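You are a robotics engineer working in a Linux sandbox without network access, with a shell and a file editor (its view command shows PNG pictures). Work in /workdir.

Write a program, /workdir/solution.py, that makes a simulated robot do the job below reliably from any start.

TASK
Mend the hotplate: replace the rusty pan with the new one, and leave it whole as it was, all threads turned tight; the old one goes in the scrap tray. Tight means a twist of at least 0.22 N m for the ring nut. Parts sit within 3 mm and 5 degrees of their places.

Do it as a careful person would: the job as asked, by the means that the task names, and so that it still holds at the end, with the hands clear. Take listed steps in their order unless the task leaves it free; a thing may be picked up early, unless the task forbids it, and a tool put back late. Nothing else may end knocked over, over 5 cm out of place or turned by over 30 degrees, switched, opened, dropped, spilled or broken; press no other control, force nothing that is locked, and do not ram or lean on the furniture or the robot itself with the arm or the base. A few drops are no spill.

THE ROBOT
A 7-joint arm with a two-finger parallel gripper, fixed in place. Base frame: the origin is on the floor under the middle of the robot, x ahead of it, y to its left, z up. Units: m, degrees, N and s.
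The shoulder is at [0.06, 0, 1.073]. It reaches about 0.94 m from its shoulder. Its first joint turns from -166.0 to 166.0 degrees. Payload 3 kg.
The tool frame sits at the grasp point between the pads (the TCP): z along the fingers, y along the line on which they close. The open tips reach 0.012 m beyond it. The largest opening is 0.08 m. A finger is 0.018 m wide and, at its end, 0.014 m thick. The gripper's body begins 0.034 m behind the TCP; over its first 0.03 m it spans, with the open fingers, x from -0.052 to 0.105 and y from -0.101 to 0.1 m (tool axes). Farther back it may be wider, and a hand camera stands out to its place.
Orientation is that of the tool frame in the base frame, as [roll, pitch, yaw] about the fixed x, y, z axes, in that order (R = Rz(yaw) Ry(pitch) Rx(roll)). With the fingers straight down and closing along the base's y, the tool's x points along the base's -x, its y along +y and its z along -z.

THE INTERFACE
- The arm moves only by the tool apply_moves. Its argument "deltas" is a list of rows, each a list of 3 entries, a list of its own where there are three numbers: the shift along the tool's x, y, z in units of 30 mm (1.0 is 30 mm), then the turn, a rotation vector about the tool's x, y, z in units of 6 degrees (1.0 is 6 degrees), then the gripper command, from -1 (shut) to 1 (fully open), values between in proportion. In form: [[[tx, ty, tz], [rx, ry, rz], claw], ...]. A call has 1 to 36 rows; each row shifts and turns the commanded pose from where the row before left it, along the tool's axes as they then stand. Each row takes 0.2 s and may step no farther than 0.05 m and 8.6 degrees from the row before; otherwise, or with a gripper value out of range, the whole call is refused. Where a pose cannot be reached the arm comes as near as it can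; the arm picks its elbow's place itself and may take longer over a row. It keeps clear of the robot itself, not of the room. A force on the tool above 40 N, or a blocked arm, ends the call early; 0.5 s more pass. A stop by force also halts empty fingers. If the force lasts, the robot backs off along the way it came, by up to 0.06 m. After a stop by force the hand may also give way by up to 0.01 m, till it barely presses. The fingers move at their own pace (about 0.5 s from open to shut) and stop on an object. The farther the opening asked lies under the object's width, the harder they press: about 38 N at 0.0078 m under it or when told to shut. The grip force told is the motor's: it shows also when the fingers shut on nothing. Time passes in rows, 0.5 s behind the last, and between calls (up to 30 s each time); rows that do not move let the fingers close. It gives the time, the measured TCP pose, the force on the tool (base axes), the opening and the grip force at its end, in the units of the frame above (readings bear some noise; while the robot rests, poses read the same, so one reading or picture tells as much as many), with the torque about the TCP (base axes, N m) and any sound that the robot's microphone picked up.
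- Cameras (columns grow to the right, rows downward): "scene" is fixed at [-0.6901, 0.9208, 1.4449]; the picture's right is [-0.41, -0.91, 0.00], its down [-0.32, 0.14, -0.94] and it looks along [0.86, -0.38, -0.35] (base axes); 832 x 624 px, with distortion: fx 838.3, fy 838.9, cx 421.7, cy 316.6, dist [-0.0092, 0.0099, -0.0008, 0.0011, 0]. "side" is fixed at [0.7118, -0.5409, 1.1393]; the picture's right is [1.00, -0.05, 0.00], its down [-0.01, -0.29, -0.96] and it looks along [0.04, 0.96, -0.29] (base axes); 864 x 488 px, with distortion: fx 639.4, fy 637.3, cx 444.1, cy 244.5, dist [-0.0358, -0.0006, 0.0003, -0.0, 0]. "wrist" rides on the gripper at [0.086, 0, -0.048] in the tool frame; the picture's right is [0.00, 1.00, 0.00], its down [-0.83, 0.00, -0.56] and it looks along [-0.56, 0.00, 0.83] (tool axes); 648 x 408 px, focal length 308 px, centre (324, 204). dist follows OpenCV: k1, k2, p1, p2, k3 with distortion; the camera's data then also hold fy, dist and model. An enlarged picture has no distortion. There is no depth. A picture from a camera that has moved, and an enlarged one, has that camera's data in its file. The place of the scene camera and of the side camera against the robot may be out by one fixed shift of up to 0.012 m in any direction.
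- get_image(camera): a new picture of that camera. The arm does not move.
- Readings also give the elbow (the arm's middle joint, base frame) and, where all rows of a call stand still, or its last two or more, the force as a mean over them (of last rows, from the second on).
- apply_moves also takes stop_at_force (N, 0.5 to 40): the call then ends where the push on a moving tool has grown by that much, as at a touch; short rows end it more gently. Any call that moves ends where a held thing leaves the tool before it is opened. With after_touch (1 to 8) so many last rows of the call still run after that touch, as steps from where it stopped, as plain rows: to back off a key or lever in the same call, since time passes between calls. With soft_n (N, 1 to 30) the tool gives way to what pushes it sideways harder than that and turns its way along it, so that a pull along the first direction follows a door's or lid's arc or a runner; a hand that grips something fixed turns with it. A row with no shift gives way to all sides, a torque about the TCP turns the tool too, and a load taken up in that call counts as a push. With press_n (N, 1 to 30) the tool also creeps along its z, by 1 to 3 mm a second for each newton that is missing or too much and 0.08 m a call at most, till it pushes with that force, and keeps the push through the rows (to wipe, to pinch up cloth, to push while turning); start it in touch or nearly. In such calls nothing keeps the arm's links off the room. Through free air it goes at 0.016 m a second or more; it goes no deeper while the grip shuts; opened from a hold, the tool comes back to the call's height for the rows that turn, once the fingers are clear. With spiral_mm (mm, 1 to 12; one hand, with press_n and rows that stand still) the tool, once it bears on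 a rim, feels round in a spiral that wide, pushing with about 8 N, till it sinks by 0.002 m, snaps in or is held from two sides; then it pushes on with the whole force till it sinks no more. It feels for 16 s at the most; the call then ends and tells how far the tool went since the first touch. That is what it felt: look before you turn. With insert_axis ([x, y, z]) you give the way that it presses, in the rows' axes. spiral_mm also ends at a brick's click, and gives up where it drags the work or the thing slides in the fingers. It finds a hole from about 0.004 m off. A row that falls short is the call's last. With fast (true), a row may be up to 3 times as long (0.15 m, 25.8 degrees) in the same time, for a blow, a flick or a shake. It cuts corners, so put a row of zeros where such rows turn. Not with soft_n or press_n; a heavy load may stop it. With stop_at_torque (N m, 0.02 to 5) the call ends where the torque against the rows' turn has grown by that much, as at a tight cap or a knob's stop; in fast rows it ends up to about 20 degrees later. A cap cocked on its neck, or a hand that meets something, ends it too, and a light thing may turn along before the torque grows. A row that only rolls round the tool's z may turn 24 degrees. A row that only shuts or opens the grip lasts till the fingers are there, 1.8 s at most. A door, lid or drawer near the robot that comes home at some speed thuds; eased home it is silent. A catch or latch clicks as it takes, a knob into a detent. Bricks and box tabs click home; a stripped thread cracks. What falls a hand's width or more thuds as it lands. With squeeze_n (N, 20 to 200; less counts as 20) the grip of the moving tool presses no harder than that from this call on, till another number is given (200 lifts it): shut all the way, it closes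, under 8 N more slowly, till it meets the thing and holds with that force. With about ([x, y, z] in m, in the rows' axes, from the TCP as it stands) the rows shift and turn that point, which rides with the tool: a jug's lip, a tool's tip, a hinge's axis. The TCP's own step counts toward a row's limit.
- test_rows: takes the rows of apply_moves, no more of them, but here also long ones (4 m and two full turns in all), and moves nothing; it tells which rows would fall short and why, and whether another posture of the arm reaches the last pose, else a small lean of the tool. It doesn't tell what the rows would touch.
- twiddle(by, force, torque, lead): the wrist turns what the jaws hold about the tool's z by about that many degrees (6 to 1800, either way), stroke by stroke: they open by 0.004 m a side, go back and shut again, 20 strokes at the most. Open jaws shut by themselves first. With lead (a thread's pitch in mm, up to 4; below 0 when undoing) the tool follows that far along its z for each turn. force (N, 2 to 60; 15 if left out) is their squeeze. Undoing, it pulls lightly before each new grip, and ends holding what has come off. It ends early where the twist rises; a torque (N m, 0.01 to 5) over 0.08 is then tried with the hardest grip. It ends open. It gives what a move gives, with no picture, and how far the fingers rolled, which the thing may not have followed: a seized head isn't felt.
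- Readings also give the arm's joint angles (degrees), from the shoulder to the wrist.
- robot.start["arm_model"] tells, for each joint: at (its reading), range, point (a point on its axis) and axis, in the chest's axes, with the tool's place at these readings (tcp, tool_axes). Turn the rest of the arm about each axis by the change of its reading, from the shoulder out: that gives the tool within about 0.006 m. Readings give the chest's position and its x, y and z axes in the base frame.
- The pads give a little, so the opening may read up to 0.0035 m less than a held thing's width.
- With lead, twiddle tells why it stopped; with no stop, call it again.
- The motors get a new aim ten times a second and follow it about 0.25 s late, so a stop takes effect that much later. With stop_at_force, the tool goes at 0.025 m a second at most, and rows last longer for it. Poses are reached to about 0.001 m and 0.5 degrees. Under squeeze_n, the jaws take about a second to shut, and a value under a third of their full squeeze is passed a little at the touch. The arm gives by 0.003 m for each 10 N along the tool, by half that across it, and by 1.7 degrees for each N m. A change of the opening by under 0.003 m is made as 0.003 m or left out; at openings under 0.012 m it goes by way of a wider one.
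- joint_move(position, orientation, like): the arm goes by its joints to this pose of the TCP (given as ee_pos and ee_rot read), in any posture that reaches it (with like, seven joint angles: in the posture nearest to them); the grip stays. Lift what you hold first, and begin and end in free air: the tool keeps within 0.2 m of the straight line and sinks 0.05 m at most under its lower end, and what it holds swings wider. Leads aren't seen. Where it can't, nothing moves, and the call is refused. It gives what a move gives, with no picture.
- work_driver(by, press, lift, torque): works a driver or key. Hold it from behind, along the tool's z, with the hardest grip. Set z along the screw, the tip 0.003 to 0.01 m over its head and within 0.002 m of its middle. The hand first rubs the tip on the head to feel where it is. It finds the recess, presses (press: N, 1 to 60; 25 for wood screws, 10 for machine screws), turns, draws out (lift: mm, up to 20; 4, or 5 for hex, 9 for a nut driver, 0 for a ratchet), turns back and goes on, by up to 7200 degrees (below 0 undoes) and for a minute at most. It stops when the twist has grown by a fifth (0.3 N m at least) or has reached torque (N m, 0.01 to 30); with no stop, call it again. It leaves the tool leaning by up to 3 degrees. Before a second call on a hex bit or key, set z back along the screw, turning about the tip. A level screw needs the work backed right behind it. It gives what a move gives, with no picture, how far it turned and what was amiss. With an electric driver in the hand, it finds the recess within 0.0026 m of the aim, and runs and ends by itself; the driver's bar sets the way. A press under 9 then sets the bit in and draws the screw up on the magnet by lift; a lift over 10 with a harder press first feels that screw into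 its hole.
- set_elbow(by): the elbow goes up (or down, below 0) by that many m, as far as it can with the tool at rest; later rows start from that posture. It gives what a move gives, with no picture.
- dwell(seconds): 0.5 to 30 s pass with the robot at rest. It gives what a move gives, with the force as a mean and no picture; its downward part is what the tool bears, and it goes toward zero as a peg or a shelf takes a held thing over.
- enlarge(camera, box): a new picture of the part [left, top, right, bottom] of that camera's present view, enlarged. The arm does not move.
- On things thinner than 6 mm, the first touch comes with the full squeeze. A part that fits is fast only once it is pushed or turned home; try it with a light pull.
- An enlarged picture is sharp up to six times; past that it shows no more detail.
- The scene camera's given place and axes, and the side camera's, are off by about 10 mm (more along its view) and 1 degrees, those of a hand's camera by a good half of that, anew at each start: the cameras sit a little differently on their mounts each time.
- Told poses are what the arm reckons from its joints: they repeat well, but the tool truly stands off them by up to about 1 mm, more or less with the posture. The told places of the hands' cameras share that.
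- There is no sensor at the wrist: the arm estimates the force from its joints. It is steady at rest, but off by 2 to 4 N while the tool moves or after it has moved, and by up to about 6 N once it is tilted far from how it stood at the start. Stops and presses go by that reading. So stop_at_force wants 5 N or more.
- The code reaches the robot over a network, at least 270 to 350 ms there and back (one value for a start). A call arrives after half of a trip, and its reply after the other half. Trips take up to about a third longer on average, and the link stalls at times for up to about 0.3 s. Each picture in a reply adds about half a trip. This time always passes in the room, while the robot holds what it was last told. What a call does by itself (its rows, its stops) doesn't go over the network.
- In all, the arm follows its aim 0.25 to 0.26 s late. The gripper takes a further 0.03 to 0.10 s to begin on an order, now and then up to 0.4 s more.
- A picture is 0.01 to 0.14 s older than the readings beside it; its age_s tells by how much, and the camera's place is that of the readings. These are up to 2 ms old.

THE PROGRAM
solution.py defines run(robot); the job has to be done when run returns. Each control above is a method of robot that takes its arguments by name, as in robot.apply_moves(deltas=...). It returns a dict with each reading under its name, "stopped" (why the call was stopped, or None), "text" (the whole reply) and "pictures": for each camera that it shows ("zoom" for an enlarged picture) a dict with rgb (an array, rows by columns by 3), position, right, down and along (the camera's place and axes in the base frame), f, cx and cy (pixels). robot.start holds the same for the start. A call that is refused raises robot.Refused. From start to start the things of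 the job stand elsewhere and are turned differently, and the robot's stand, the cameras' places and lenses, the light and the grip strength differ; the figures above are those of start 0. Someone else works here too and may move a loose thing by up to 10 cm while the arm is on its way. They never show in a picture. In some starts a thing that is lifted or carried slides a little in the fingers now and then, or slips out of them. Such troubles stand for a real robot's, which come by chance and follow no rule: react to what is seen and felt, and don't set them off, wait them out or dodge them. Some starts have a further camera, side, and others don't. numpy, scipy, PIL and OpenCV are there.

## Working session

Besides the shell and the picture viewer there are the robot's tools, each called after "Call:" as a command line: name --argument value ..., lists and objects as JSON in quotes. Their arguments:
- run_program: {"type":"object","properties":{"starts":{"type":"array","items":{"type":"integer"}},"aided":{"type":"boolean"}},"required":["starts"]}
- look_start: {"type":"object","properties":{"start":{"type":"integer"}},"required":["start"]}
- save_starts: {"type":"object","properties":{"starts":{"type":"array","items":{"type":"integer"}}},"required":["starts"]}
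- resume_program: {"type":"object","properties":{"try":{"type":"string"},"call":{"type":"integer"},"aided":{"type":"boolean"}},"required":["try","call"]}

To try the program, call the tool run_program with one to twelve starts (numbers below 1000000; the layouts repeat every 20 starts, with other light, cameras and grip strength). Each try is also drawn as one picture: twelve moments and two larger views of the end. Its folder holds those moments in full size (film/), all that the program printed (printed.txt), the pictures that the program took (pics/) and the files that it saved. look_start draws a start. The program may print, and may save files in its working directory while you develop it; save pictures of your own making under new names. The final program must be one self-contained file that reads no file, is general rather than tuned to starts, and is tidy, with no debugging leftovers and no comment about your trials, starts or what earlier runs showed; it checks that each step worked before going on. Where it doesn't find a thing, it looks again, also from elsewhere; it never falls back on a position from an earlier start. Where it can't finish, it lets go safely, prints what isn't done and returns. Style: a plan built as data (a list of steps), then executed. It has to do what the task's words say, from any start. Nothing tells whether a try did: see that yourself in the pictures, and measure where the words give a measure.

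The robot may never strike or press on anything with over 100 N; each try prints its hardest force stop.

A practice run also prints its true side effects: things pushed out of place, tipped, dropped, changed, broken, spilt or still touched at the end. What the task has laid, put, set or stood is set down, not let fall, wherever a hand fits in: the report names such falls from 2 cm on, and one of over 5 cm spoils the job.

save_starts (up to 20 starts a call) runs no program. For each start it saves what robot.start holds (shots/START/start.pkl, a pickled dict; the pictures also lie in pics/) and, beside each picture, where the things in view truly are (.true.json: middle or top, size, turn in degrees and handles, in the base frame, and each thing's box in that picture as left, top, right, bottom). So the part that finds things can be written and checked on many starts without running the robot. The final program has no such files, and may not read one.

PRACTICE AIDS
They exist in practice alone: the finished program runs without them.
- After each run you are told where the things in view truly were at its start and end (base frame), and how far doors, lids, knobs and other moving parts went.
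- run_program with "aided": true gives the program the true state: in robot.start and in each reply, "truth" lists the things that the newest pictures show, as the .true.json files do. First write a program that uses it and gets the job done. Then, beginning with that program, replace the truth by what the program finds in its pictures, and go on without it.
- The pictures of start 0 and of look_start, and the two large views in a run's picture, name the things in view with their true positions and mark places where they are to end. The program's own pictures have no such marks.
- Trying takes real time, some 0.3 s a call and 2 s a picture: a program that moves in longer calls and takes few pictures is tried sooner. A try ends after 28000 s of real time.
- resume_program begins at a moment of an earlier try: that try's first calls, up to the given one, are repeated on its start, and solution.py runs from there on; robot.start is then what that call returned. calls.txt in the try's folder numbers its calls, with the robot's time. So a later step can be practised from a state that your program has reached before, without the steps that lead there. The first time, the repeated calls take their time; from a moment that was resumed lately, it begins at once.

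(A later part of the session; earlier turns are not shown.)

```bash
cd /workdir; cat src/a_* src/b_*
```

```text
"""Mends the hotplate: strips the burner, scraps the rusty pan, fits the new one, builds it all up again.

Everything is found with the hand camera, by fitting the outlines of the things' shapes to its pictures.
Poses are 4 x 4 matrices in the base frame. A thing's own frame sits under its middle, with z up.
The hand's frame is the tool frame turned over: z runs up the fingers, and the camera stands at -x.
"""
import collections
import contextlib
import copy
import functools
import itertools

import cv2
import numpy as np
from numpy.linalg import inv, norm
from scipy.spatial.transform import Rotation

MM = 0.001
UP = np.array([0.0, 0.0, 1.0])


# ------------------------------------------------------------------------------------------ frames

def frame(position=(0, 0, 0), turn=(0, 0, 0)):
    """A pose from a position and a rotation vector in degrees."""
    pose = np.eye(4)
    pose[:3, :3] = Rotation.from_rotvec(np.radians(turn)).as_matrix()
    pose[:3, 3] = position
    return pose


def upright(position=(0, 0, 0), yaw=0.0):
    return frame(position, (0, 0, yaw))


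def raised(pose, height):
    return frame(height * UP) @ pose


def transform(pose, points):
    return points @ pose[:3, :3].T + pose[:3, 3]


def place_of(pose):
    return pose[:3, 3]


def yaw_of(pose):
    return np.degrees(np.arctan2(pose[1, 0] - pose[0, 1], pose[0, 0] + pose[1, 1]))


def turn_of(pose):
    return np.degrees(Rotation.from_matrix(pose[:3, :3]).as_rotvec())


def lean_of(pose):
    """The turn that is left of a pose once its yaw is taken out."""
    return turn_of(upright(yaw=-yaw_of(pose)) @ pose)


def tilt_of(pose):
    return np.degrees(np.arccos(np.clip(pose[2, 2], -1, 1)))


def turned(pose, turn, about):
    """The pose, turned by a rotation vector in degrees about a point."""
    return frame(about, turn) @ frame(-np.asarray(about)) @ pose


def apart(first, second):
    """The distance between two points, seen from above."""
    return norm((first - second)[..., :2], axis=-1)


def near(first, second, distance, angle):
    """Whether two poses lie within this distance and angle of each other."""
    return norm(place_of(first) - place_of(second)) < distance and norm(turn_of(inv(first) @ second)) < angle


def heading(yaw):
    return np.array([np.cos(np.radians(yaw)), np.sin(np.radians(yaw)), 0.0])


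def bearing(vector):
    return np.degrees(np.arctan2(vector[1], vector[0]))


def wrapped(angle, period=360.0):
    return (angle + period / 2) % period - period / 2


def unit(vectors):
    return vectors / np.maximum(norm(vectors, axis=-1, keepdims=True), 1e-12)


def lattice(*axes):
    """All combinations of the values on the axes, one to a row."""
    return np.stack(np.meshgrid(*axes, indexing="ij"), axis=-1).reshape(-1, len(axes))


def around(half, step):
    """Values a step apart from -half to half."""
    count = int(round(half / step))
    return step * np.arange(-count, count + 1)


def nearby(sideways, step, upward=0):
    """Shifts a step apart, as far as given to each side and up and down; all three in mm."""
    return MM * lattice(around(sideways, step), around(sideways, step), around(upward, step))


# ------------------------------------------------------------------------------------------ shapes

class Sweep:
    """A profile of (radius, height) in mm, from the underside outward and up, swept round z.

    A hollow profile is a closed loop; another one is shut at both ends. stretch draws the circles out
    to rounded rectangles. creases are the numbers of the profile's points that show as lines.
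    """

    def __init__(self, profile, creases=(), hollow=False, stretch=(0, 0), at=(0, 0, 0), yaw=0, sides=32):
        angle = (np.arange(sides) + 0.5) * 2 * np.pi / sides
        spokes = np.stack([np.cos(angle), np.sin(angle), 0 * angle], axis=1) / np.cos(np.pi / sides / 1.2)
        rings = [np.sign(spokes) * (*stretch, 0) + radius * spokes + height * UP for radius, height in profile]
        ends = (rings[-1], rings[0]) if hollow else (rings[0] * UP, rings[-1] * UP)
        self.rings = transform(upright(yaw=yaw), MM * (np.array([ends[0], *rings, ends[1]]) + at))
        self.creases = np.isin(np.arange(len(profile)), creases)


class Shape:
    """The triangles of some sweeps, points along their edges, and spots on the first sweep's surface.

    The points lie spacing mm apart. lines, in mm, stand in for the edges where only these are well defined.
    """

    def __init__(self, sweeps, spacing=2.5, lines=()):
        triangles, edges = [], []
        for sweep in sweeps:
            ring, beside = sweep.rings, np.roll(sweep.rings, -1, axis=1)
            normal = unit(np.cross(beside[:-1] - ring[1:], beside[1:] - ring[:-1]))
            triangles += [np.stack(corners, axis=2).reshape(-1, 3, 3)
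                          for corners in ((ring[:-1], beside[:-1], beside[1:]), (ring[:-1], beside[1:], ring[1:]))]
            crease = np.broadcast_to(sweep.creases[:, None, None], ring[1:-1].shape)
            edges += [np.stack(edge, axis=2).reshape(-1, 5, 3) for edge in (
                (ring[1:-1], beside[1:-1], normal[:-1], normal[1:], crease),
                (ring[2:], ring[1:-1], np.roll(normal[1:], 1, axis=1), normal[1:], 0 * normal[1:]))]
        if lines:
            edges = [[(MM * np.array(start), MM * np.array(end), UP, UP, np.ones(3)) for start, end in lines]]
        self.triangles = np.concatenate(triangles)
        start, end, first, second, crease = np.concatenate(edges).transpose(1, 0, 2)
        convex = np.sum(np.cross(second, first) * unit(end - start), axis=1) > 0.01
        counts = np.ceil(norm(end - start, axis=1) / spacing / MM).astype(int) * (convex | (crease[:, 0] > 0))
        edge = np.repeat(np.arange(len(counts)), counts)
        share = np.concatenate([(np.arange(count) + 0.5) / count for count in counts if count])
        self.points = start[edge] + share[:, None] * (end - start)[edge]
        self.tangents = unit(end - start)[edge]
        self.normals = np.stack([first[edge], second[edge]])
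        self.crease = crease[edge, 0] > 0
        skin = np.concatenate(triangles[:2])
        a, b, c = skin.transpose(1, 0, 2)
        areas, chance = np.cross(b - a, c - a), np.random.default_rng(0)
        faces = chance.choice(len(areas), 300, p=norm(areas, axis=1) / norm(areas, axis=1).sum())
        self.spots = np.einsum("nk,nkj->nj", chance.dirichlet((2, 2, 2), len(faces)), skin[faces])
        self.spot_normals = unit(areas[faces])

    def contour(self, eye):
        """Which edge points lie on the silhouette or on a crease that faces the eye."""
        first, second = np.sum(self.normals * (eye - self.points), axis=2) > 0
        return (first != second) | (self.crease & first)

    def face(self, eye):
        """Which spots of the surface face the eye squarely."""
        return np.sum(self.spot_normals * unit(eye - self.spots), axis=1) > 0.45


QUARTERS = (0, 90, 180, 270)
PAN_SHAPE = Shape([Sweep([(11.8, 0), (49.9, 0), (63, 18), (59.3, 18), (48.4, 3), (11.8, 3)], (2, 3, 4, 5), True, sides=48)])
NUT_SHAPE = Shape([Sweep([(11.4, 0), (18.4, 0), (19.1, 1), (19.1, 15), (18.4, 16.3), (11.4, 16.3)], (1, 4, 5), True)], 1.5)
CROWN_SHAPE = Shape([Sweep([(11.6, 1), (17, 0), (17, 5), (27, 5), (27, 20), (19.9, 20), (18.7, 12), (11.6, 12)],
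                           (1, 3, 4, 5, 7), True)], 2)
CAP_SHAPE = Shape([Sweep([(17, 0), (17, 6.8), (28, 6.8), (28, 14.6), (10, 16)], (0, 2, 3))], 2)
GRATE_SHAPE = Shape(
    [Sweep([(83.8, 22.7), (91.5, 22.7), (91.5, 27.9), (83.8, 27.9)], (), True, sides=48)]
    + [Sweep([(2.5, -0.5), (4.9, 3), (4.9, 55)], at=(88, 0, 0), yaw=yaw, sides=12) for yaw in QUARTERS]
    + [Sweep([(0, 54.2), (0, 67.4)], stretch=(36.1, 3.65), at=(56.9, 0, 0), yaw=yaw, sides=4) for yaw in QUARTERS])
BODY_SHAPE = Shape(
    [Sweep([(6.5, 4), (6.5, 59.4), (2.9, 63)], stretch=(98.45, 93.45), sides=12),
     Sweep([(11, 63), (11, 89.8), (9.6, 93.2), (6.8, 93.2)], (2, 3))]
    + [Sweep([(7.75, 63), (10.5, 63), (10.5, 71), (7.75, 71)], (2, 3), True, at=(88, 0, 0), yaw=yaw + 45, sides=16)
       for yaw in QUARTERS])
TRAY_SHAPE = Shape([Sweep([(9.2, 3), (10, 24), (6.9, 24), (6.9, 4)], stretch=(69.9, 64.9), sides=16)])
BOARD_SHAPE = Shape([Sweep([(0, 0), (0, 11.5)], (1,), stretch=(360, 165), sides=4)], 5)


def fingers_shape(gap):
    """The two fingers, whose dark pads show sharp seams against their white backs."""
    half = gap / MM / 2
    return Shape(
        [Sweep([(0, -9), (0, 8)], stretch=(8.8, 4.7), at=(0, side * (half + 4.7), 0), sides=4) for side in (-1, 1)]
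        + [Sweep([(0, -9), (0, 8), (9, 34)], stretch=(8.8, 2.5), at=(0, side * (half + 11.9), 0), sides=4) for side in (-1, 1)], 0.5,
        [((-8.8, side * (half + y), -7), (-8.8, side * (half + y), 5)) for side in (-1, 1) for y in (9.4, 14.35)]
        + [((-9.5, side * (half + 2), -9), (-9.5, side * (half + 13), -9)) for side in (-1, 1)])


# ------------------------------------------------------------------------------------------ things

# A colour is made of shades; a shade is a range each for log(red / green), log(blue / green) and the brightness.
DARK = (((-0.25, 0.2), (-0.25, 0.3), (0, 90)),)
STEEL = (((-0.2, 0.1), (-0.13, 0.22), (70, 400)),)
DULL_STEEL = (*STEEL, ((-0.2, 0.26), (-0.28, 0.22), (40, 120)))
CREAM = (((-0.08, 0.11), (-0.28, 0.02), (70, 400)),)
RUST = (((0.37, 0.9), (-0.6, -0.08), (15, 200)),)
BRASS = (((-0.1, 1.2), (-3.0, -0.62), (25, 400)), ((-0.15, 0.08), (-3.0, -0.1), (170, 400)))
BLUE = (((-1.2, -0.15), (0.2, 1.2), (25, 400)),)
WOOD = (((0.03, 0.36), (-0.62, -0.13), (110, 400)),)


class Thing:
    """Something on the bench; its pose is None till it is found.

    Its bulk is a block of this size with rounded corners, in mm. A hollow one has only a wall and a floor,
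    and may flare toward its rim. period is the turn after which it looks the same; round things have none.
    """

    def __init__(self, name, size, corner=0.0, shape=None, colour=None, period=None, wall=None, flare=0.0):
        self.name, self.shape, self.colour, self.period, self.pose = name, shape, colour, period, None
        self.half, self.height, self.corner = MM * np.array(size[:2]) / 2, MM * size[2], MM * corner
        self.wall, self.flare = wall and MM * wall, flare

    @property
    def middle(self):
        return transform(self.pose, self.height / 2 * UP)

    @property
    def top(self):
        return self.middle[2] + self.height / 2 * abs(self.pose[2, 2]) + self.half[0] * norm(self.pose[2, :2])

    @property
    def floor(self):
        """The height at which another thing rests on or in this one."""
        return self.pose[2, 3] + self.wall if self.wall else self.top

    def lowest(self, pose):
        """The height of the thing's lowest point, were it at this pose."""
        return transform(pose, self.shape.points)[:, 2].min()

    def beyond(self, local):
        excess = abs(local[..., :2]) - self.half + self.corner
        return norm(np.maximum(excess, 0), axis=-1) + np.minimum(excess.max(axis=-1), 0) - self.corner

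    def outside(self, points):
        """How far the points lie outside the block, seen from above."""
        return self.beyond(transform(inv(upright(self.middle, yaw_of(self.pose))), points))

    def clearance(self, points, upward):
        """How far the points keep from the thing; heights are known better, so they count upward times as much."""
        local = transform(inv(self.pose), points)
        under_rim = self.height - local[..., 2]
        sideways = self.beyond(local) + self.flare * np.clip(under_rim, 0, self.height)
        if self.wall:
            sideways = np.maximum(sideways, np.minimum(-sideways - self.wall, upward * (local[..., 2] - self.wall)))
        return np.maximum(sideways, upward * np.maximum(-under_rim, -local[..., 2]))


class Part(Thing):
    """A thing that the hand moves.

    seat is its height in mm over the hotplate's foot, and entry the length of its way down into that seat.
    grips are poses of the hand in its frame, each with a bonus. width is the opening in mm that holds it,
    and opening the one that takes it in.
    """

    def __init__(self, name, diameter, height, shape, colour, seat, entry, grips, width, opening, **build):
        super().__init__(name, (diameter, diameter, height), diameter / 2, shape, colour, **build)
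        self.seat, self.entry, self.grips, self.width, self.opening = MM * seat, MM * entry, grips, MM * width, MM * opening


WALL_SLANT = 36.0
WALL_PINCH = frame((0, 0, -7.5 * MM))
LEAN_WORTH = 0.6 * MM


def round_grips(height):
    """Grips across a round part; the hand leans about the line between its pads only where it has to."""
    return [(upright((height + 2 * (lean != 0)) * MM * UP, yaw) @ frame(turn=(0, lean, 0)), -2 * LEAN_WORTH * abs(lean))
            for lean in around(108, 12) for yaw in range(0, 360, 15)]


def wall_grips():
    """Pinches of a pan's slanting wall, the hand leaning outward; the nearer to the slant the better."""
    return [(upright(yaw=yaw) @ frame(MM * np.array([58.6, 0, 14.5]), (0, lean, 0)) @ upright(yaw=side) @ inv(WALL_PINCH),
             LEAN_WORTH * lean) for lean in (31, 22, 14, 6) for yaw in range(0, 360, 15) for side in (90, -90)]


def arm_grips():
    """Grips of the grate by one of its four arms, near the middle."""
    return [(upright(yaw=yaw) @ frame(MM * np.array([-36, 0, 62.5]), (0, lean, 0)) @ upright(yaw=side),
             -2 * LEAN_WORTH * abs(lean) - 15 * MM * (side != 0))
            for lean in around(24, 12) for yaw in QUARTERS for side in (0, 180)]


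def given(hold, angle):
    """The hold of a part after it has swung by this angle in the fingers, toward lying square to them."""
    return turned(hold, min(angle, tilt_of(hold)) * unit(np.cross(hold[:3, 2], UP)), place_of(WALL_PINCH))
```

```bash
cd /workdir; cat src/c_* src/d_*
```

```text
# ------------------------------------------------------------------------------------------ vision

FIXED = (0, 0, 0, 0, 0, 0)
VIEW_SPREAD = (0.4, 0.4, 0.4, 0.06, 0.06, 0.06)
EDGE_NOISE, CLEAR_EDGE, DIRECTIONS = 1.5, 0.6, 12


class View:
    """A picture of the hand camera, with the hand's pose and the poses in it of the fingers and of what they hold."""

    def __init__(self, picture, hand, gap, holds=()):
        self.image = cv2.GaussianBlur(np.float32(picture["rgb"]), (0, 0), 0.6)
        self.focal, self.centre = picture["f"], np.array([picture["cx"], picture["cy"]])
        self.size = np.array(self.image.shape[1::-1])
        self.hand, self.colour_maps = hand, {}
        self.fingers = Thing("fingers", (0, 0, 0), shape=fingers_shape(gap), colour=DARK)
        self.carried = {self.fingers: np.eye(4), **dict(holds)}

    def project(self, points):
        return self.focal * points[..., :2] / np.maximum(points[..., 2:], 0.01) + self.centre

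    def shows(self, points):
        pixels = self.project(points)
        return np.all((pixels > 4) & (pixels < self.size - 5), axis=-1) & (points[..., 2] > 0.01)

    def across(self, points, tangents):
        """The unit normals, in the picture, of edges through these points."""
        along = unit(self.project(points + 1e-5 * tangents) - self.project(points))
        return along[..., ::-1] * (-1, 1)

    def cells(self, points):
        """The rows and columns at which the points show."""
        pixels = np.clip(self.project(points) + 0.5, 0, self.size - 1).astype(int)
        return pixels[..., 1], pixels[..., 0]

    def colour_map(self, colour):
        """How well each pixel fits the colour, from 0 to 1."""
        if colour not in self.colour_maps:
            red, green, blue = np.log(self.image + 10).transpose(2, 0, 1)
            measures = (red - green, blue - green, self.image.max(axis=2))
            inside = [[np.minimum(measure - low, high - measure) / soft
                       for measure, (low, high), soft in zip(measures, shade, (0.08, 0.08, 25))] for shade in colour]
            self.colour_maps[colour] = np.clip(0.5 + np.min(inside, axis=1).max(axis=0), 0, 1)
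        return self.colour_maps[colour]

    def edge_maps(self):
        """For each direction, how clearly an edge runs across it at or beside each pixel, from 0 to 1."""
        down, right = np.gradient(np.sqrt(self.image + 10), axis=(0, 1))
        whole = np.sum(down ** 2 + right ** 2, axis=2)
        maps = []
        for angle in np.arange(DIRECTIONS) * np.pi / DIRECTIONS:
            part = np.sum((np.cos(angle) * right + np.sin(angle) * down) ** 2, axis=2)
            clear = np.float32(np.minimum(np.sqrt(part) / CLEAR_EDGE, 1) * (part / (whole + 1e-6)) ** 4)
            maps.append(np.pad(cv2.GaussianBlur(cv2.dilate(clear, None), (0, 0), 0.8)[1:-1, 1:-1], 1))
        return np.array(maps)

    def edges_at(self, points, normals):
        """How clearly edges with these normals run through the points."""
        directions = np.round(np.arctan2(normals[:, 1], normals[:, 0]) / np.pi * DIRECTIONS).astype(int) % DIRECTIONS
        return self.edge_maps[(directions, *self.cells(points))]

    def edges(self, pixels, normals, reach):
        """For each pixel, the offset along its normal to the likeliest edge within reach, and that edge's strength."""
        steps = around(reach + 1.5, 0.5)
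        line = pixels[:, None] + steps[:, None] * normals[:, None]
        lines = [np.float32(line + side * normals[:, None, ::-1] * (-1, 1)) for side in (-1.5, 0, 1.5)]
        profile = np.mean([cv2.remap(self.image, at, None, cv2.INTER_LINEAR, borderMode=cv2.BORDER_REPLICATE) for at in lines], axis=0)
        profile = np.sqrt(profile + 10)
        slope = norm(profile[:, 2:] - profile[:, :-2], axis=2)
        before, here, after = slope[:, :-2], slope[:, 1:-1], slope[:, 2:]
        peaks = here * (here >= before) * (here > after)
        best = np.argmax(np.sqrt(peaks) * np.exp(-(steps[2:-2] / reach) ** 2), axis=1)
        before, here, after, strength = (part[np.arange(len(best)), best] for part in (before, here, after, peaks))
        fine = 0.25 * (after - before) / np.maximum(2 * here - before - after, 1e-6)
        return steps[2:-2][best] + np.clip(fine, -0.25, 0.25), strength


class Screen:
    """The faces that some things turn to the camera; scene gives their poses in its frame."""

    def __init__(self, scene):
        corners = [transform(pose, thing.shape.triangles) for thing, pose in scene.items()]
        a, b, c = np.float32(np.concatenate([np.empty((0, 3, 3)), *corners])).transpose(1, 0, 2)
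        normal = unit(np.cross(b - a, c - a))
        offset = np.sum(normal * a, axis=1)
        self.normals, self.offsets = normal[offset < 0], offset[offset < 0, None]
        self.sides = [np.cross(start, end)[offset < 0] for start, end in ((a, b), (b, c), (c, a))]

    def hides(self, points):
        rays = np.float32(points).T
        covered = self.normals @ rays < self.offsets - 0.4 * MM
        for side in self.sides:
            covered &= side @ rays <= 0
        return covered.any(axis=0)


def thinned(numbers, most):
    return numbers[np.linspace(0, len(numbers) - 1, min(most, len(numbers))).astype(int)]


def twist(points, pull):
    """How errors that grow along pull at these points grow with a small shift and turn of their frame."""
    return np.column_stack([pull, np.cross(points, pull)])


class Eye:
    """Finds things in views, and knows where the camera sits on the hand."""

    def __init__(self, mount, things):
        self.mount, self.things = mount, things

    def camera(self, view):
        return view.hand @ self.mount

    def scene(self, view, without=None):
        """The poses of the fingers and of all found things in the camera's frame."""
        poses = {thing: inv(self.mount) @ hold for thing, hold in view.carried.items()}
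        poses.update({thing: inv(self.camera(view)) @ thing.pose for thing in self.things if thing.pose is not None})
        return {thing: pose for thing, pose in poses.items() if thing is not without}

    def outline(self, view, thing, pose, screen, most):
        """The points of the thing's outline that a view shows, their normals there, and their share of the whole."""
        shape = thing.shape
        numbers = thinned(np.flatnonzero(shape.contour(place_of(inv(pose)))), most)
        numbers = numbers[~Screen({thing: pose}).hides(transform(pose, shape.points[numbers]))]
        points = transform(pose, shape.points[numbers])
        seen = view.shows(points) & ~screen.hides(points)
        return points[seen], view.across(points, shape.tangents[numbers] @ pose[:3, :3].T)[seen], seen.sum() / max(len(seen), 1)

    def shown(self, view, thing):
        """The share of the thing's outline that the view ought to show."""
        return self.outline(view, thing, inv(self.camera(view)) @ thing.pose, Screen(self.scene(view, thing)), 100)[2]

    def search(self, views, thing, poses, shifts=np.zeros((1, 3))):
        """Tries the thing at these poses, each moved by all the shifts; gives for each its best score and pose, the best first.

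        A score, from 0 to 1, says how well edges lie under the thing's outline and its colour within.
        """
        screens = [Screen(self.scene(view, thing)) for view in views]
        found = []
        for pose in poses:
            scores, shares = np.zeros(len(shifts)), 0.0
            for view, screen in zip(views, screens):
                camera = self.camera(view)
                at, moved = inv(camera) @ pose, (shifts @ camera[:3, :3])[:, None]
                spots = transform(at, thing.shape.spots[thing.shape.face(place_of(inv(at)))][:40])
                spots = spots[view.shows(spots)]
                spots = spots[~screen.hides(spots)]
                colour = view.colour_map(thing.colour)[view.cells(spots + moved)].sum(axis=1) / max(len(spots), 1)
                likely = colour > 0.2
                if likely.any():
                    points, normals, share = self.outline(view, thing, at, screen, 120)
                    edges = view.edges_at(points + moved[likely], normals).sum(axis=1) / max(len(points), 1)
                    scores[likely] += share * edges * np.minimum(colour[likely] / 0.55, 1)
                    shares += share
                else:
                    shares += len(spots) > 0
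            found.append((scores.max() / max(shares, 0.4), frame(shifts[np.argmax(scores)]) @ pose))
        return sorted(found, key=lambda one: -one[0])

    def score(self, views, thing):
        return self.search(views, thing, [thing.pose])[0][0]

    def best_fit(self, views, thing, poses, spread, pivot=None):
        """Fits the thing from each of the poses, boldly and warily, and gives the best score and pose."""
        last, fitted = thing.pose, []
        for thing.pose, reaches in itertools.product(poses, ((9, 6, 4, 2.5, 1.5), (3, 2, 1.5))):
            self.fit(views, {thing: spread}, reaches, pivot=pivot)
            fitted.append((self.score(views, thing), thing.pose))
        thing.pose = last
        return max(fitted, key=lambda one: one[0])

    def narrow(self, views, thing, poses, shifts, turns, step):
        """Searches from these poses, then round the best finds with ever finer turns; gives the few best poses."""
        found = self.search(views, thing, poses, shifts)
        for turn in turns:
            poses = [turned(pose, turn * axis, transform(pose, thing.height / 2 * UP))
                     for _, pose in found[:10] for axis in (0 * UP, *np.eye(3), *-np.eye(3))]
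            found = self.search(views, thing, poses, nearby(3 * step, step, 2 * step))
        return [pose for _, pose in found[:4]]

    def pinpoint(self, views, thing, poses, shifts):
        """The best score and pose, however aslant, that a search from these poses leads to."""
        return self.best_fit(views, thing, self.narrow(views, thing, poses, shifts, (8, 4), 1.5), (3, 3, 3, 4, 4, 4))

    def fit(self, views, spreads, reaches, mount_spread=FIXED, pivot=None):
        """Moves the things in spreads, and the mount, till their outlines lie on the edges in the views.

        A spread says how far a pose may be off, as three shifts in mm and three turns in degrees: about
        the thing's own axes, or about those of the pivot. Edges are sought within each of the reaches in turn.
        """
        things = list(spreads)
        scales = np.array([*spreads.values(), mount_spread] + [VIEW_SPREAD if len(views) > 1 else FIXED] * len(views), float)
        scales = scales * np.repeat([MM, np.radians(1)], 3)
        pivots = [thing.pose if pivot is None else pivot for thing in things]
        offsets = [inv(about) @ thing.pose for about, thing in zip(pivots, things)]
        mount, hands, unknown = self.mount, [view.hand for view in views], np.zeros(scales.size)
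        for reach in reaches:
            matches = [(number, slot, *match) for number, view in enumerate(views)
                       for slot, thing in enumerate(things + [view.fingers] * any(mount_spread))
                       for match in self.matches(view, thing, reach)]
            for _ in range(3):
                matrix, vector = np.eye(scales.size), unknown.copy()
                for number, slot, local, pixels, normals, strengths in matches:
                    view, on_bench = views[number], slot < len(things)
                    pose = inv(self.camera(view)) @ things[slot].pose if on_bench else inv(self.mount)
                    points = transform(pose, local)
                    errors = np.sum((view.project(points) - pixels) * normals, axis=1)
                    pull = np.column_stack([normals, -np.sum(normals * points[:, :2], axis=1) / points[:, 2]]) * view.focal / points[:, 2:]
                    slopes = np.zeros((len(local), *scales.shape))
                    slopes[:, len(things)] = -twist(points, pull)
                    if on_bench:
                        slopes[:, slot] = twist(transform(offsets[slot], local), pull @ (pose @ inv(offsets[slot]))[:3, :3])
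                        slopes[:, len(things) + 1 + number] = -twist(transform(self.mount, points), pull @ self.mount[:3, :3].T)
                    slopes = (slopes * scales).reshape(len(local), -1)
                    weights = (np.minimum(strengths / CLEAR_EDGE, 1) / (1 + (errors / (0.4 * reach)) ** 2) / EDGE_NOISE) ** 2
                    matrix += slopes.T @ (slopes * weights[:, None])
                    vector += slopes.T @ (errors * weights)
                unknown -= np.linalg.solve(matrix, vector)
                steps = [frame(step[:3], np.degrees(step[3:])) for step in unknown.reshape(-1, 6) * scales]
                for thing, about, step, offset in zip(things, pivots, steps, offsets):
                    thing.pose = about @ step @ offset
                self.mount = mount @ steps[len(things)]
                for view, hand, step in zip(views, hands, steps[len(things) + 1:]):
                    view.hand = hand @ step
        for view, hand in zip(views, hands):
            view.hand = hand

    def matches(self, view, thing, reach):
        """Points of the thing's outline, in its own frame, with the edges found near them; nothing if it is out of sight."""
        scene = self.scene(view)
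        pose = scene.pop(thing)
        points, normals, _ = self.outline(view, thing, pose, Screen(scene), 400)
        if len(points) > 8:
            offsets, strengths = view.edges(view.project(points), normals, reach)
            yield transform(inv(pose), points), view.project(points) + offsets[:, None] * normals, normals, strengths


# ------------------------------------------------------------------------------------------ arm

FLIP = np.diag([-1.0, 1.0, -1.0, 1.0])
FULL_OPENING = 0.08
WRIST_HEIGHT, WRIST_OFFSET, ARM_LENGTH = 0.207, 0.088, 0.7175
ROLL_MIDDLE, ROLL_PLAY, MOST_LEAN = 45.0, 145.0, 45.0
TOUCH_N, BUMP_N = 6, 12


class Trouble(Exception):
    """A step went wrong; it may be tried again."""


class Arm:
    """Moves the hand along straight lines. hand is the measured pose, and aim the commanded one."""

    def __init__(self, robot):
        self.robot = robot
        self.shoulder = np.add(robot.start["chest position"], robot.start["arm_model"]["point"][1])
        self.note(robot.start)
        self.aim, self.claw = self.hand, 1.0

    def note(self, reading):
        tool = frame(reading["ee_pos"])
        tool[:3, :3] = Rotation.from_euler("xyz", reading["ee_rot"], degrees=True).as_matrix()
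        self.hand, self.gap, self.joints = tool @ FLIP, reading["finger_gap"], reading["joint angles"]
        return reading

    def bearing(self, pose):
        return bearing(place_of(pose) - self.shoulder)

    def roll(self, pose):
        """The hand's yaw against the arm's bearing, counted the way that the last joint can give it."""
        return wrapped(yaw_of(pose) - self.bearing(pose) - ROLL_MIDDLE) + ROLL_MIDDLE

    def slack(self, pose):
        """How much farther the arm could stretch with the hand at this pose."""
        wrist = transform(inv(pose), self.shoulder) - WRIST_HEIGHT * UP
        return ARM_LENGTH - np.hypot(norm(wrist[:2]) - WRIST_OFFSET, wrist[2])

    def reaches(self, pose):
        return tilt_of(pose) < MOST_LEAN and abs(self.roll(pose) - ROLL_MIDDLE) < ROLL_PLAY and self.slack(pose) > 0

    def drawn_in(self, pose, slack=0.0):
        """The pose, drawn toward the shoulder as far as is needed to reach it."""
        while self.slack(pose) < slack:
            pose = frame(-MM * heading(self.bearing(pose))) @ pose
        return pose

    def path(self, start, goal, stride, eased=False):
        """Poses along the straight way to the goal, turning the way round that the last joint allows."""
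        turn = wrapped(yaw_of(goal) - yaw_of(start))
        if abs(turn) > 20:
            by_joints = self.joints[0] + self.joints[2] - self.joints[6]
            turn += 360 * round((self.bearing(goal) + self.roll(goal) - by_joints - turn) / 360)
        begin = np.array([*place_of(start), yaw_of(start), *lean_of(start)])
        change = np.array([*place_of(goal), yaw_of(start) + turn, *lean_of(goal)]) - begin
        shares = np.linspace(0, 1, int(max(norm(change[:3]) / stride, (abs(turn) + norm(change[4:])) / 5)) + 2)
        if eased:
            shares = (1 - np.cos(np.pi * shares)) / 2
        return [upright(at[:3], at[3]) @ frame(turn=at[4:]) for at in begin + shares[:, None] * change]

    def move(self, goal, stride=0.03, guard=None, free=True, **limits):
        """Goes to the goal, or till the tool meets a force of guard, and tells if it got there.

        A free hand starts from where it is measured to be, which makes up for its lag; a bound one from its aim.
        """
        poses = [pose @ FLIP for pose in self.path(self.hand if free else self.aim, goal, stride, guard is None)]
        steps = [inv(before) @ after for before, after in zip(poses, poses[1:])]
        rows = [[list(place_of(step) / 0.03), list(turn_of(step) / 6), self.claw] for step in steps]
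        if guard is not None:
            limits["stop_at_force"] = guard
        for first in range(0, len(rows), 36):
            if self.note(self.robot.apply_moves(deltas=rows[first:first + 36], **limits))["stopped"]:
                self.aim = self.hand
                return False
        self.aim = goal
        return True

    def go(self, goal, stride=0.03):
        """A move through free air."""
        for _ in range(3):
            if not self.move(goal, stride):
                raise Trouble("the arm was stopped on its way")
            if norm(place_of(self.hand) - place_of(goal)) < 6 * MM:
                return
        raise Trouble("the arm did not get where it was sent")

    def open_to(self, gap):
        self.claw = float(np.clip(2 * gap / FULL_OPENING - 1, -1, 1))
        self.note(self.robot.apply_moves(deltas=[[[0, 0, 0], [0, 0, 0], self.claw]]))

    def rest(self):
        self.note(self.robot.dwell(seconds=0.5))

    def twiddle(self, **how):
        reading = self.note(self.robot.twiddle(**how))
        self.aim = self.hand
        return reading
```

```bash
cd /workdir; cat src/e_* src/g_*
```

```text
# ------------------------------------------------------------------------------------------ room to work in

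HAND_POINTS = MM * np.concatenate([
    lattice((-35, -5, 25, 52), around(101, 14.4), (34, 64)), lattice((-105, -80, -55), (-25, 0, 25), (34, 64))])
AMPLE, LEAST = 22 * MM, 3 * MM
THREAD_PITCH, THREAD_HEIGHT = 1.5 * MM, 4.5 * MM


def finger_points(opening):
    return MM * np.array([(x, side * (opening / MM / 2 + y), z) for x in (-9, 0, 9) for side in (-1, 1)
                          for y, z in ((0, -10), (7, -10), (14, -8), (16, 8), (22, 20), (28, 34))])


def swept(poses, points):
    """The points of a frame at each of its poses."""
    poses = np.array(poses)
    return points @ poses[:, :3, :3].transpose(0, 2, 1) + poses[:, None, :3, 3]


class Place:
    """Where a part is to be put.

    It rides with its mate, if it has one, and the part may first touch it at the height entry. The part may come down
    aslant by one of the gives, and then settles. Of the turns that look alike, a degree from this one costs worth.
    """

    def __init__(self, part, pose, mate=None, entry=0.0, gives=(0,), worth=0.0):
        self.mate, self.entry, self.gives = mate, entry, gives
        self.offset = inv(mate.pose) @ pose if mate else pose
        self.turns = [(yaw, -worth * abs(yaw)) for yaw in range(-180, 180, part.period or 15)]

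    def pose(self, yaw=0.0):
        return (self.mate.pose @ self.offset if self.mate else self.offset) @ upright(yaw=yaw)


class Bench:
    """The things of the job, and the choice of grips and free spots among them."""

    def __init__(self, arm):
        self.arm = arm
        self.table = Thing("table", (0, 0, 30))
        self.board = Thing("board", (720, 330, 12), 0, BOARD_SHAPE, WOOD, period=180)
        self.backdrop = Thing("whatever stands behind the board", (2000, 400, 300))
        self.tray = Thing("scrap tray", (160, 150, 24), 10, TRAY_SHAPE, BLUE, period=180, wall=4)
        self.body = Thing("hotplate", (210, 200, 63), 6, BODY_SHAPE, CREAM, period=180)
        self.fixtures = {Thing("knob", (50, 80, 55)): frame((55 * MM, -100 * MM, 0)),
                         Thing("stud", (22, 22, 93), 11): frame(),
                         **{Thing("socket", (21, 21, 71), 10.5): frame(88 * MM * heading(yaw + 45)) for yaw in QUARTERS}}
        self.grate = Part("pot grate", 186, 68, GRATE_SHAPE, DARK, 63, 8, arm_grips(), 8, 30, period=90)
        self.cap = Part("burner cap", 56, 16, CAP_SHAPE, DARK, 95, 7, round_grips(18), 54.5, 70)
        self.crown = Part("flame crown", 54, 20, CROWN_SHAPE, DULL_STEEL, 82, 11, round_grips(15), 52, 67)
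        self.nut = Part("ring nut", 38, 16, NUT_SHAPE, BRASS, 66, 27, round_grips(14.5), 36.3, 52)
        self.old_pan, self.new_pan = self.pans = [
            Part(name, 126, 18, PAN_SHAPE, colour, 63, 30, wall_grips(), 3, 12, wall=3.6, flare=0.72)
            for name, colour in (("rusty pan", RUST), ("new pan", STEEL))]
        self.stack = [self.new_pan, self.nut, self.crown, self.cap, self.grate]
        self.parts = [self.grate, self.cap, self.crown, self.nut, *self.pans]
        self.things = [self.board, self.tray, self.body, *self.parts]

    # ---- where things are and belong

    def seat(self, part):
        return self.body.pose @ upright(part.seat * UP, 45)

    def seated(self, part, lift=0.0):
        """Whether the part lies in its seat on the hotplate, or up to lift over it."""
        if part.pose is None:
            return False
        off = inv(self.seat(part)) @ part.pose
        return (norm(off[:2, 3]) < 3 * MM and -2.5 * MM < off[2, 3] < lift + 2.5 * MM and tilt_of(off) < 4
                and (not part.period or abs(wrapped(yaw_of(off), part.period)) < 4))

    def on_stud(self, part):
        return apart(part.middle, self.body.middle) < 6 * MM and part.top < self.body.top + 28 * MM

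    def riders(self, thing):
        """The parts that lie on the hotplate, or in the tray."""
        if thing in self.parts or thing.pose is None:
            return []
        return [part for part in self.parts if part.pose is not None and thing.outside(part.middle) < 0]

    def parked(self, part):
        """Whether the part lies clear of the hotplate, the tray and the other parts."""
        return part.pose is not None and all(
            thing.outside(part.middle) > part.half[0] - 4 * MM for thing in self.things[1:] if thing is not part and thing.pose is not None)

    def scrapped(self, part):
        return part in self.riders(self.tray) and part.top < self.tray.top + 4 * MM

    def seat_place(self, part):
        lift = THREAD_HEIGHT * (part is self.nut)
        seat = raised(self.seat(part), lift)
        if part is self.cap:
            seat[:2, 3] = self.crown.pose[:2, 3]
        return Place(part, seat, self.body, part.entry - lift, (0, 12, 20, 28) if part in self.pans else (0,),
                     0.1 * MM * (part in (self.grate, self.cap, self.crown)))

    def scrap_place(self, part):
        return Place(part, raised(self.tray.pose, self.tray.wall), self.tray, self.tray.height - self.tray.wall, (0, 12, 20, 28))

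    def levels(self, thing, point, slack):
        """The heights at which the thing may be resting, within slack of this point."""
        heights, is_part = [], thing in self.parts
        if is_part and apart(point, self.body.middle) < slack + 10 * MM:
            heights += [self.seat(thing)[2, 3] + lift for lift in {0, THREAD_HEIGHT * (thing is self.nut)}]
        for under in (*self.pans, self.tray, self.body, self.board, self.table)[0 if is_part else -2:]:
            if under is not thing and under.pose is not None and under.outside(point) < slack:
                heights.append(under.floor)
                if under.outside(point) < -slack:
                    break
        return heights

    # ---- room for the hand

    def obstacles(self, without=None):
        for fixture, offset in self.fixtures.items():
            fixture.pose = self.body.pose @ offset
        return [thing for thing in (self.table, *self.things, *self.fixtures) if thing is not without and thing.pose is not None]

    def passing_height(self, hands, points):
        """The least height for the hand at which these points of it pass over everything, along these poses."""
        points = swept([frame(-hand[2, 3] * UP) @ hand for hand in hands], points).reshape(-1, 3)
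        return 12 * MM + max(thing.top - points[thing.outside(points) < 15 * MM, 2].min(initial=np.inf) for thing in self.obstacles())

    def merits(self, part, hands):
        """How good each pose is for the open hand: roomy, well in reach, and with the camera toward the robot."""
        merits = np.full(len(hands), -np.inf)
        reached = [number for number, hand in enumerate(hands) if self.arm.reaches(hand)]
        if reached:
            hands = [hands[number] for number in reached]
            body, fingers = swept(hands, HAND_POINTS), swept(hands, finger_points(part.opening))
            room = np.min([np.minimum(thing.clearance(body, 2).min(axis=1), thing.clearance(fingers, 10).min(axis=1))
                           for thing in (*self.obstacles(part), self.backdrop)], axis=0)
            ease = [0.1 * min(self.arm.slack(hand), 0.04) - 0.02 * MM * abs(self.arm.roll(hand)) for hand in hands]
            merits[reached] = np.where(room > -LEAST, np.minimum(room, AMPLE) + 10 * np.minimum(room - LEAST, 0) + ease, -np.inf)
        return merits

    def best_landing(self, part, hold, place):
        """The merit, the turn and the give with which a part in this hold is best put in a place."""
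        choices = list(itertools.product(place.turns, place.gives))
        merits = self.merits(part, [place.pose(yaw) @ inv(given(hold, give)) for (yaw, _), give in choices])
        merits += [bonus - LEAN_WORTH * give for (_, bonus), give in choices]
        (yaw, _), give = choices[np.argmax(merits)]
        return merits.max(), yaw, give

    def best_grip(self, part, pose, place=None):
        """The best grip of the part at this pose that can also put it in the place; None if there is none."""
        merits = self.merits(part, [pose @ grip for grip, _ in part.grips]) + [bonus for _, bonus in part.grips]
        best, best_merit = None, -np.inf
        for number in np.argsort(-merits)[:80]:
            if merits[number] + AMPLE + 4 * MM <= best_merit:
                break
            grip = part.grips[number][0]
            merit = merits[number] + (self.best_landing(part, self.hold_of(part, grip), place)[0] if place else AMPLE + 4 * MM)
            if merit > best_merit:
                best, best_merit = grip, merit
        return best

    def nearest_grip(self, part, hand):
        """Of the grips of the part as it lies, the one most like this pose of the hand."""
        return max((grip for grip, _ in part.grips), key=lambda grip: np.trace((inv(hand) @ part.pose @ grip)[:3, :3])
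                   - 10 * norm(place_of(hand) - place_of(part.pose @ grip)))

    def hold_of(self, part, grip):
        """The part's pose in the hand once it is lifted; a pan swings till its wall lies flat between the pads."""
        return given(inv(grip), tilt_of(grip) - WALL_SLANT) if part in self.pans else inv(grip)

    def reserved(self, part):
        """Points that the hand will take up when it changes the pans."""
        poses = [pose for pose in (self.scrap_place(self.old_pan).pose(), self.new_pan.pose) if pose is not None]
        grips = [self.best_grip(pan, pose) if pan is not part else None for pan, pose in zip(self.pans, poses)]
        return [point for pose, grip in zip(poses, grips) if grip is not None for point in transform(pose @ grip, HAND_POINTS)]

    def free_place(self, part):
        """A level spot for the part, with room round it and away from the table's edge."""
        table, board = self.table, self.board
        spots = transform(table.pose, lattice(around(table.half[0], 5 * MM), around(table.half[1], 5 * MM), [0]))
        spots[:, 2] = np.where(board.outside(spots) < 0, board.top, table.top)
        rooms = [thing.outside(spots) - part.half[0] for thing in (*self.obstacles(part), self.backdrop) if thing not in (table, board)]
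        rooms += [np.maximum(apart(spots, point) - part.half[0], 2 * (point[2] - spots[:, 2] - part.height)) for point in self.reserved(part)]
        far = apart(spots, self.arm.shoulder)
        cost = (0.01 * apart(spots, self.body.middle) + 0.05 * np.maximum(far - 0.7, 0)
                + 0.15 * np.maximum(table.outside(spots) + part.half[0] + 60 * MM, 0))
        choices = []
        for yaw in yaw_of(table.pose) + 45 + (around(45, 15) if part.period else np.zeros(1)):
            feet = spots[:, None] + [part.half[0] * heading(yaw + turn) for turn in range(0, 360, part.period or 45)]
            side = np.where(spots[:, 2:] > table.top, -1, 1)
            footing = np.minimum(side * board.outside(feet), -table.outside(feet)).min(axis=1) - 4 * MM
            room = np.minimum(np.min([*rooms, footing], axis=0), AMPLE)
            choices += [(room[number] - cost[number], number, yaw) for number in np.flatnonzero((room > LEAST) & (far < 0.85))]
        grips = [grip for grip, bonus in part.grips if bonus >= 0]
        best, best_merit = None, -np.inf
        for merit, number, yaw in sorted(choices, reverse=True)[:1500]:
            if merit <= best_merit:
                break
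            pose = upright(spots[number], yaw)
            merit = min(merit, self.merits(part, [pose @ grip for grip in grips]).max() - cost[number])
            if merit > best_merit:
                best, best_merit = pose, merit
        if best is None:
            raise Trouble(f"there is no free spot for the {part.name}")
        return Place(part, best, gives=(0, 12, 24) if part is self.grate else (0, 12, 24, 36, 48))


# ------------------------------------------------------------------------------------------ the job

STANDOFF, HOVER, LIFT = 60 * MM, 35 * MM, 36 * MM
TWISTS_NM = (0.35, 0.35, 0.3, 0.26)


class Job(Lookout):
    """The skills that the plan's steps call on, and the checks that say whether a step is done."""

    def __init__(self, robot):
        super().__init__(robot)
        self.tightened = False

    # ---- taking

    def close_in(self, part, place=None):
        """Looks at the part from right over it, brings the open fingers round it, and gives the grip."""
        arm = self.arm
        arm.open_to(part.opening)
        for _ in range(4):
            grip = self.bench.best_grip(part, part.pose, place)
            if grip is None:
                raise Trouble(f"the hand has no room to take the {part.name}")
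            expected = part.pose @ grip
            self.follow(self.look(expected @ frame(STANDOFF * UP)), part)
            grip = self.bench.nearest_grip(part, expected)
            if near(part.pose @ grip, expected, 5 * MM, 5):
                break
        if not all(arm.move(arm.drawn_in(part.pose @ grip @ frame(short * UP), -MM), guard=BUMP_N) for short in (22 * MM, 0)):
            self.draw_back()
            self.lose(part, part.middle)
            raise Trouble(f"the fingers met something on their way to the {part.name}")
        return grip

    def take(self, part, place):
        arm, bench = self.arm, self.bench
        grip = self.close_in(part, place)
        if part is bench.nut and bench.on_stud(part):
            self.unscrew()
        else:
            arm.open_to(0)
        self.held, self.hold, part.pose = part, bench.hold_of(part, grip), None
        if not (self.gripping() and arm.move(arm.drawn_in(raised(arm.hand, LIFT), -MM), guard=20)):
            self.let_go()
            self.lose(part, place_of(arm.hand))
            raise Trouble(f"the {part.name} did not come up with the fingers")

    def unscrew(self):
        """Undoes the nut by half turns, with a light pull after each, and ends holding it."""
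        arm, self.tightened = self.arm, False
        axis, yaw = place_of(arm.aim), arm.bearing(arm.aim)
        for stroke in range(12):
            begin, end = (upright(axis + min((stroke + done) * THREAD_PITCH / 2, THREAD_HEIGHT + MM) * UP, yaw + roll)
                          for done, roll in ((0, ROLL_MIDDLE - 90), (1, ROLL_MIDDLE + 90)))
            arm.move(begin, free=False)
            arm.open_to(0)
            arm.move(raised(end, MM), free=False)
            if arm.move(raised(end, 13 * MM), stride=MM, guard=7, free=False):
                return
            arm.move(end, free=False)
            arm.open_to(self.bench.nut.opening)
        self.draw_back()
        raise Trouble("the ring nut does not come off")

    def gripping(self):
        return self.arm.gap > 0.4 * self.held.width

    # ---- putting

    def line_up(self, place):
        """Holds the part over the place and looks at both; gives the hand's pose at the landing, and the part's droop under it."""
        part, landing = self.held, None
        for _ in range(4):
            merit, yaw, give = self.bench.best_landing(part, self.hold, place)
            if not np.isfinite(merit):
                raise Trouble(f"the hand has no room to put the {part.name} down")
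            aimed, landing = landing, place.pose(yaw) @ inv(given(self.hold, give))
            droop = max(part.lowest(place.pose(yaw)) - part.lowest(landing @ self.hold), 0)
            if aimed is not None and near(aimed, landing, 3 * MM, 3):
                break
            self.travel(raised(landing, place.entry + droop + HOVER))
            self.sight_held()
            if place.mate and self.eye.shown(self.view, place.mate) > IN_SIGHT:
                self.follow(self.view, place.mate)
        return landing, droop

    def put(self, place):
        """Lowers the held part till it touches; lets go of it if it has come all the way down, and looks how it lies."""
        arm, part = self.arm, self.held
        landing, droop = self.line_up(place)
        if all(arm.move(arm.drawn_in(raised(landing, place.entry + droop + over), -MM), guard=BUMP_N) for over in (HOVER / 2, 4 * MM)):
            arm.move(raised(landing, -4 * MM), guard=TOUCH_N + 4 * (droop > 2 * MM))
        if not self.gripping():
            raise Trouble(f"the {part.name} slipped out")
        if arm.hand[2, 3] - landing[2, 3] > 2.5 * MM + droop / 3:
            arm.go(arm.drawn_in(raised(landing, place.entry + droop + HOVER)), 10 * MM)
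            raise Trouble(f"the {part.name} does not go down into its place")
        pose = min((place.pose(yaw) for yaw, _ in place.turns), key=lambda pose: norm(turn_of(inv(pose) @ landing @ self.hold)))
        self.let_go()
        part.pose = pose
        self.follow(self.look(), part)

    def let_go(self):
        part, self.held = self.held, None
        self.arm.open_to(part.opening)
        self.draw_back()

    def draw_back(self):
        """Draws the open fingers back along their length."""
        arm = self.arm
        arm.move(arm.drawn_in(arm.hand @ frame(20 * MM * UP), -MM), guard=BUMP_N)
        arm.go(arm.drawn_in(arm.hand @ frame((STANDOFF - 20 * MM) * UP)))

    def carry(self, part, place):
        """Brings the part to the place, or to a free spot where the hand cannot get it there in one go."""
        bench = self.bench
        if self.held and self.held is not part:
            self.put(bench.free_place(self.held))
        if not self.held:
            if bench.best_grip(part, part.pose, place) is None:
                place = bench.free_place(part)
            self.take(part, place)
        elif not np.isfinite(bench.best_landing(part, self.hold, place)[0]):
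            place = bench.free_place(part)
        self.put(place)

    # ---- skills

    def set_aside(self, part):
        self.carry(part, self.bench.free_place(part))

    def scrap(self, part):
        self.carry(part, self.bench.scrap_place(part))

    def fit(self, part):
        self.carry(part, self.bench.seat_place(part))

    def twist(self, by, torque):
        """Turns the nut on by so many degrees, and tells if the twist rose to the torque before that."""
        return "torque" in (self.arm.twiddle(by=by, lead=THREAD_PITCH / MM, torque=torque, force=30)["stopped"] or "")

    def tighten(self, part):
        """Runs the nut down its thread, and proves it with short twists: as hard a one as the fingers can give without slipping."""
        self.close_in(part)
        for _ in range(2):
            if self.twist(720, TWISTS_NM[0]):
                break
        self.tightened = any(self.twist(45, torque) for torque in TWISTS_NM)
        self.arm.open_to(part.opening)
        self.draw_back()
        self.follow(self.look(), part)

    # ---- checks

    def fitted(self, part):
        return self.bench.seated(part, THREAD_HEIGHT * (part is self.bench.nut))

    def tight(self, part):
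        return self.tightened and self.bench.seated(part)

    def out_of_the_way(self, part):
        """Whether the part is set aside, or all that belongs under it is as it should be."""
        bench = self.bench
        under = bench.stack[:bench.stack.index(part)]
        return bench.parked(part) or all(self.tight(other) if other is bench.nut else self.fitted(other) for other in under)

    def take_stock(self):
        """Brings up to date what is known of the bench and of the hand's load."""
        self.arm.rest()
        if self.held and not self.gripping():
            self.lose(self.held, place_of(self.arm.hand))
            self.held = None
        if self.bench.table.pose is None:
            self.survey()
        self.glance()

    def leave(self):
        """Sets down whatever is still held, and lifts the hand clear."""
        for _ in range(3):
            with contextlib.suppress(Trouble):
                if self.held and self.gripping():
                    self.set_aside(self.held)
        self.arm.move(self.arm.drawn_in(raised(self.arm.hand, 0.1), 20 * MM), guard=BUMP_N)


# ------------------------------------------------------------------------------------------ the plan

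Step = collections.namedtuple("Step", "words part skill done")
MOST_TRIES, MOST_TROUBLES = 12, 30


def make_plan(job):
    bench = job.bench
    return [
        Step("take off the pot grate", bench.grate, job.set_aside, job.out_of_the_way),
        Step("take off the burner cap", bench.cap, job.set_aside, job.out_of_the_way),
        Step("take off the flame crown", bench.crown, job.set_aside, job.out_of_the_way),
        Step("undo the ring nut", bench.nut, job.set_aside, job.out_of_the_way),
        Step("put the rusty pan in the scrap tray", bench.old_pan, job.scrap, bench.scrapped),
        Step("fit the new pan", bench.new_pan, job.fit, job.fitted),
        Step("put the ring nut on its thread", bench.nut, job.fit, job.fitted),
        Step("tighten the ring nut", bench.nut, job.tighten, job.tight),
        Step("fit the flame crown", bench.crown, job.fit, job.fitted),
        Step("fit the burner cap", bench.cap, job.fit, job.fitted),
        Step("fit the pot grate", bench.grate, job.fit, job.fitted),
    ]


def run(robot):
    """Looks over the bench and works on the first step that is not done, till all are."""
    job = Job(robot)
    plan = make_plan(job)
    left, tries, troubles = plan, collections.Counter(), 0
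    while left and troubles < MOST_TROUBLES and tries[left[0]] < MOST_TRIES:
        try:
            job.take_stock()
            left = list(itertools.dropwhile(lambda step: step.done(step.part), plan))
            if left:
                tries[left[0]] += 1
                left[0].skill(left[0].part)
        except (Trouble, robot.Refused) as trouble:
            troubles += 1
            print(f"Trouble: {trouble}.")
    job.leave()
    print("Not done: " + "; ".join(step.words for step in left) + "." if left else "The hotplate is mended.")
```

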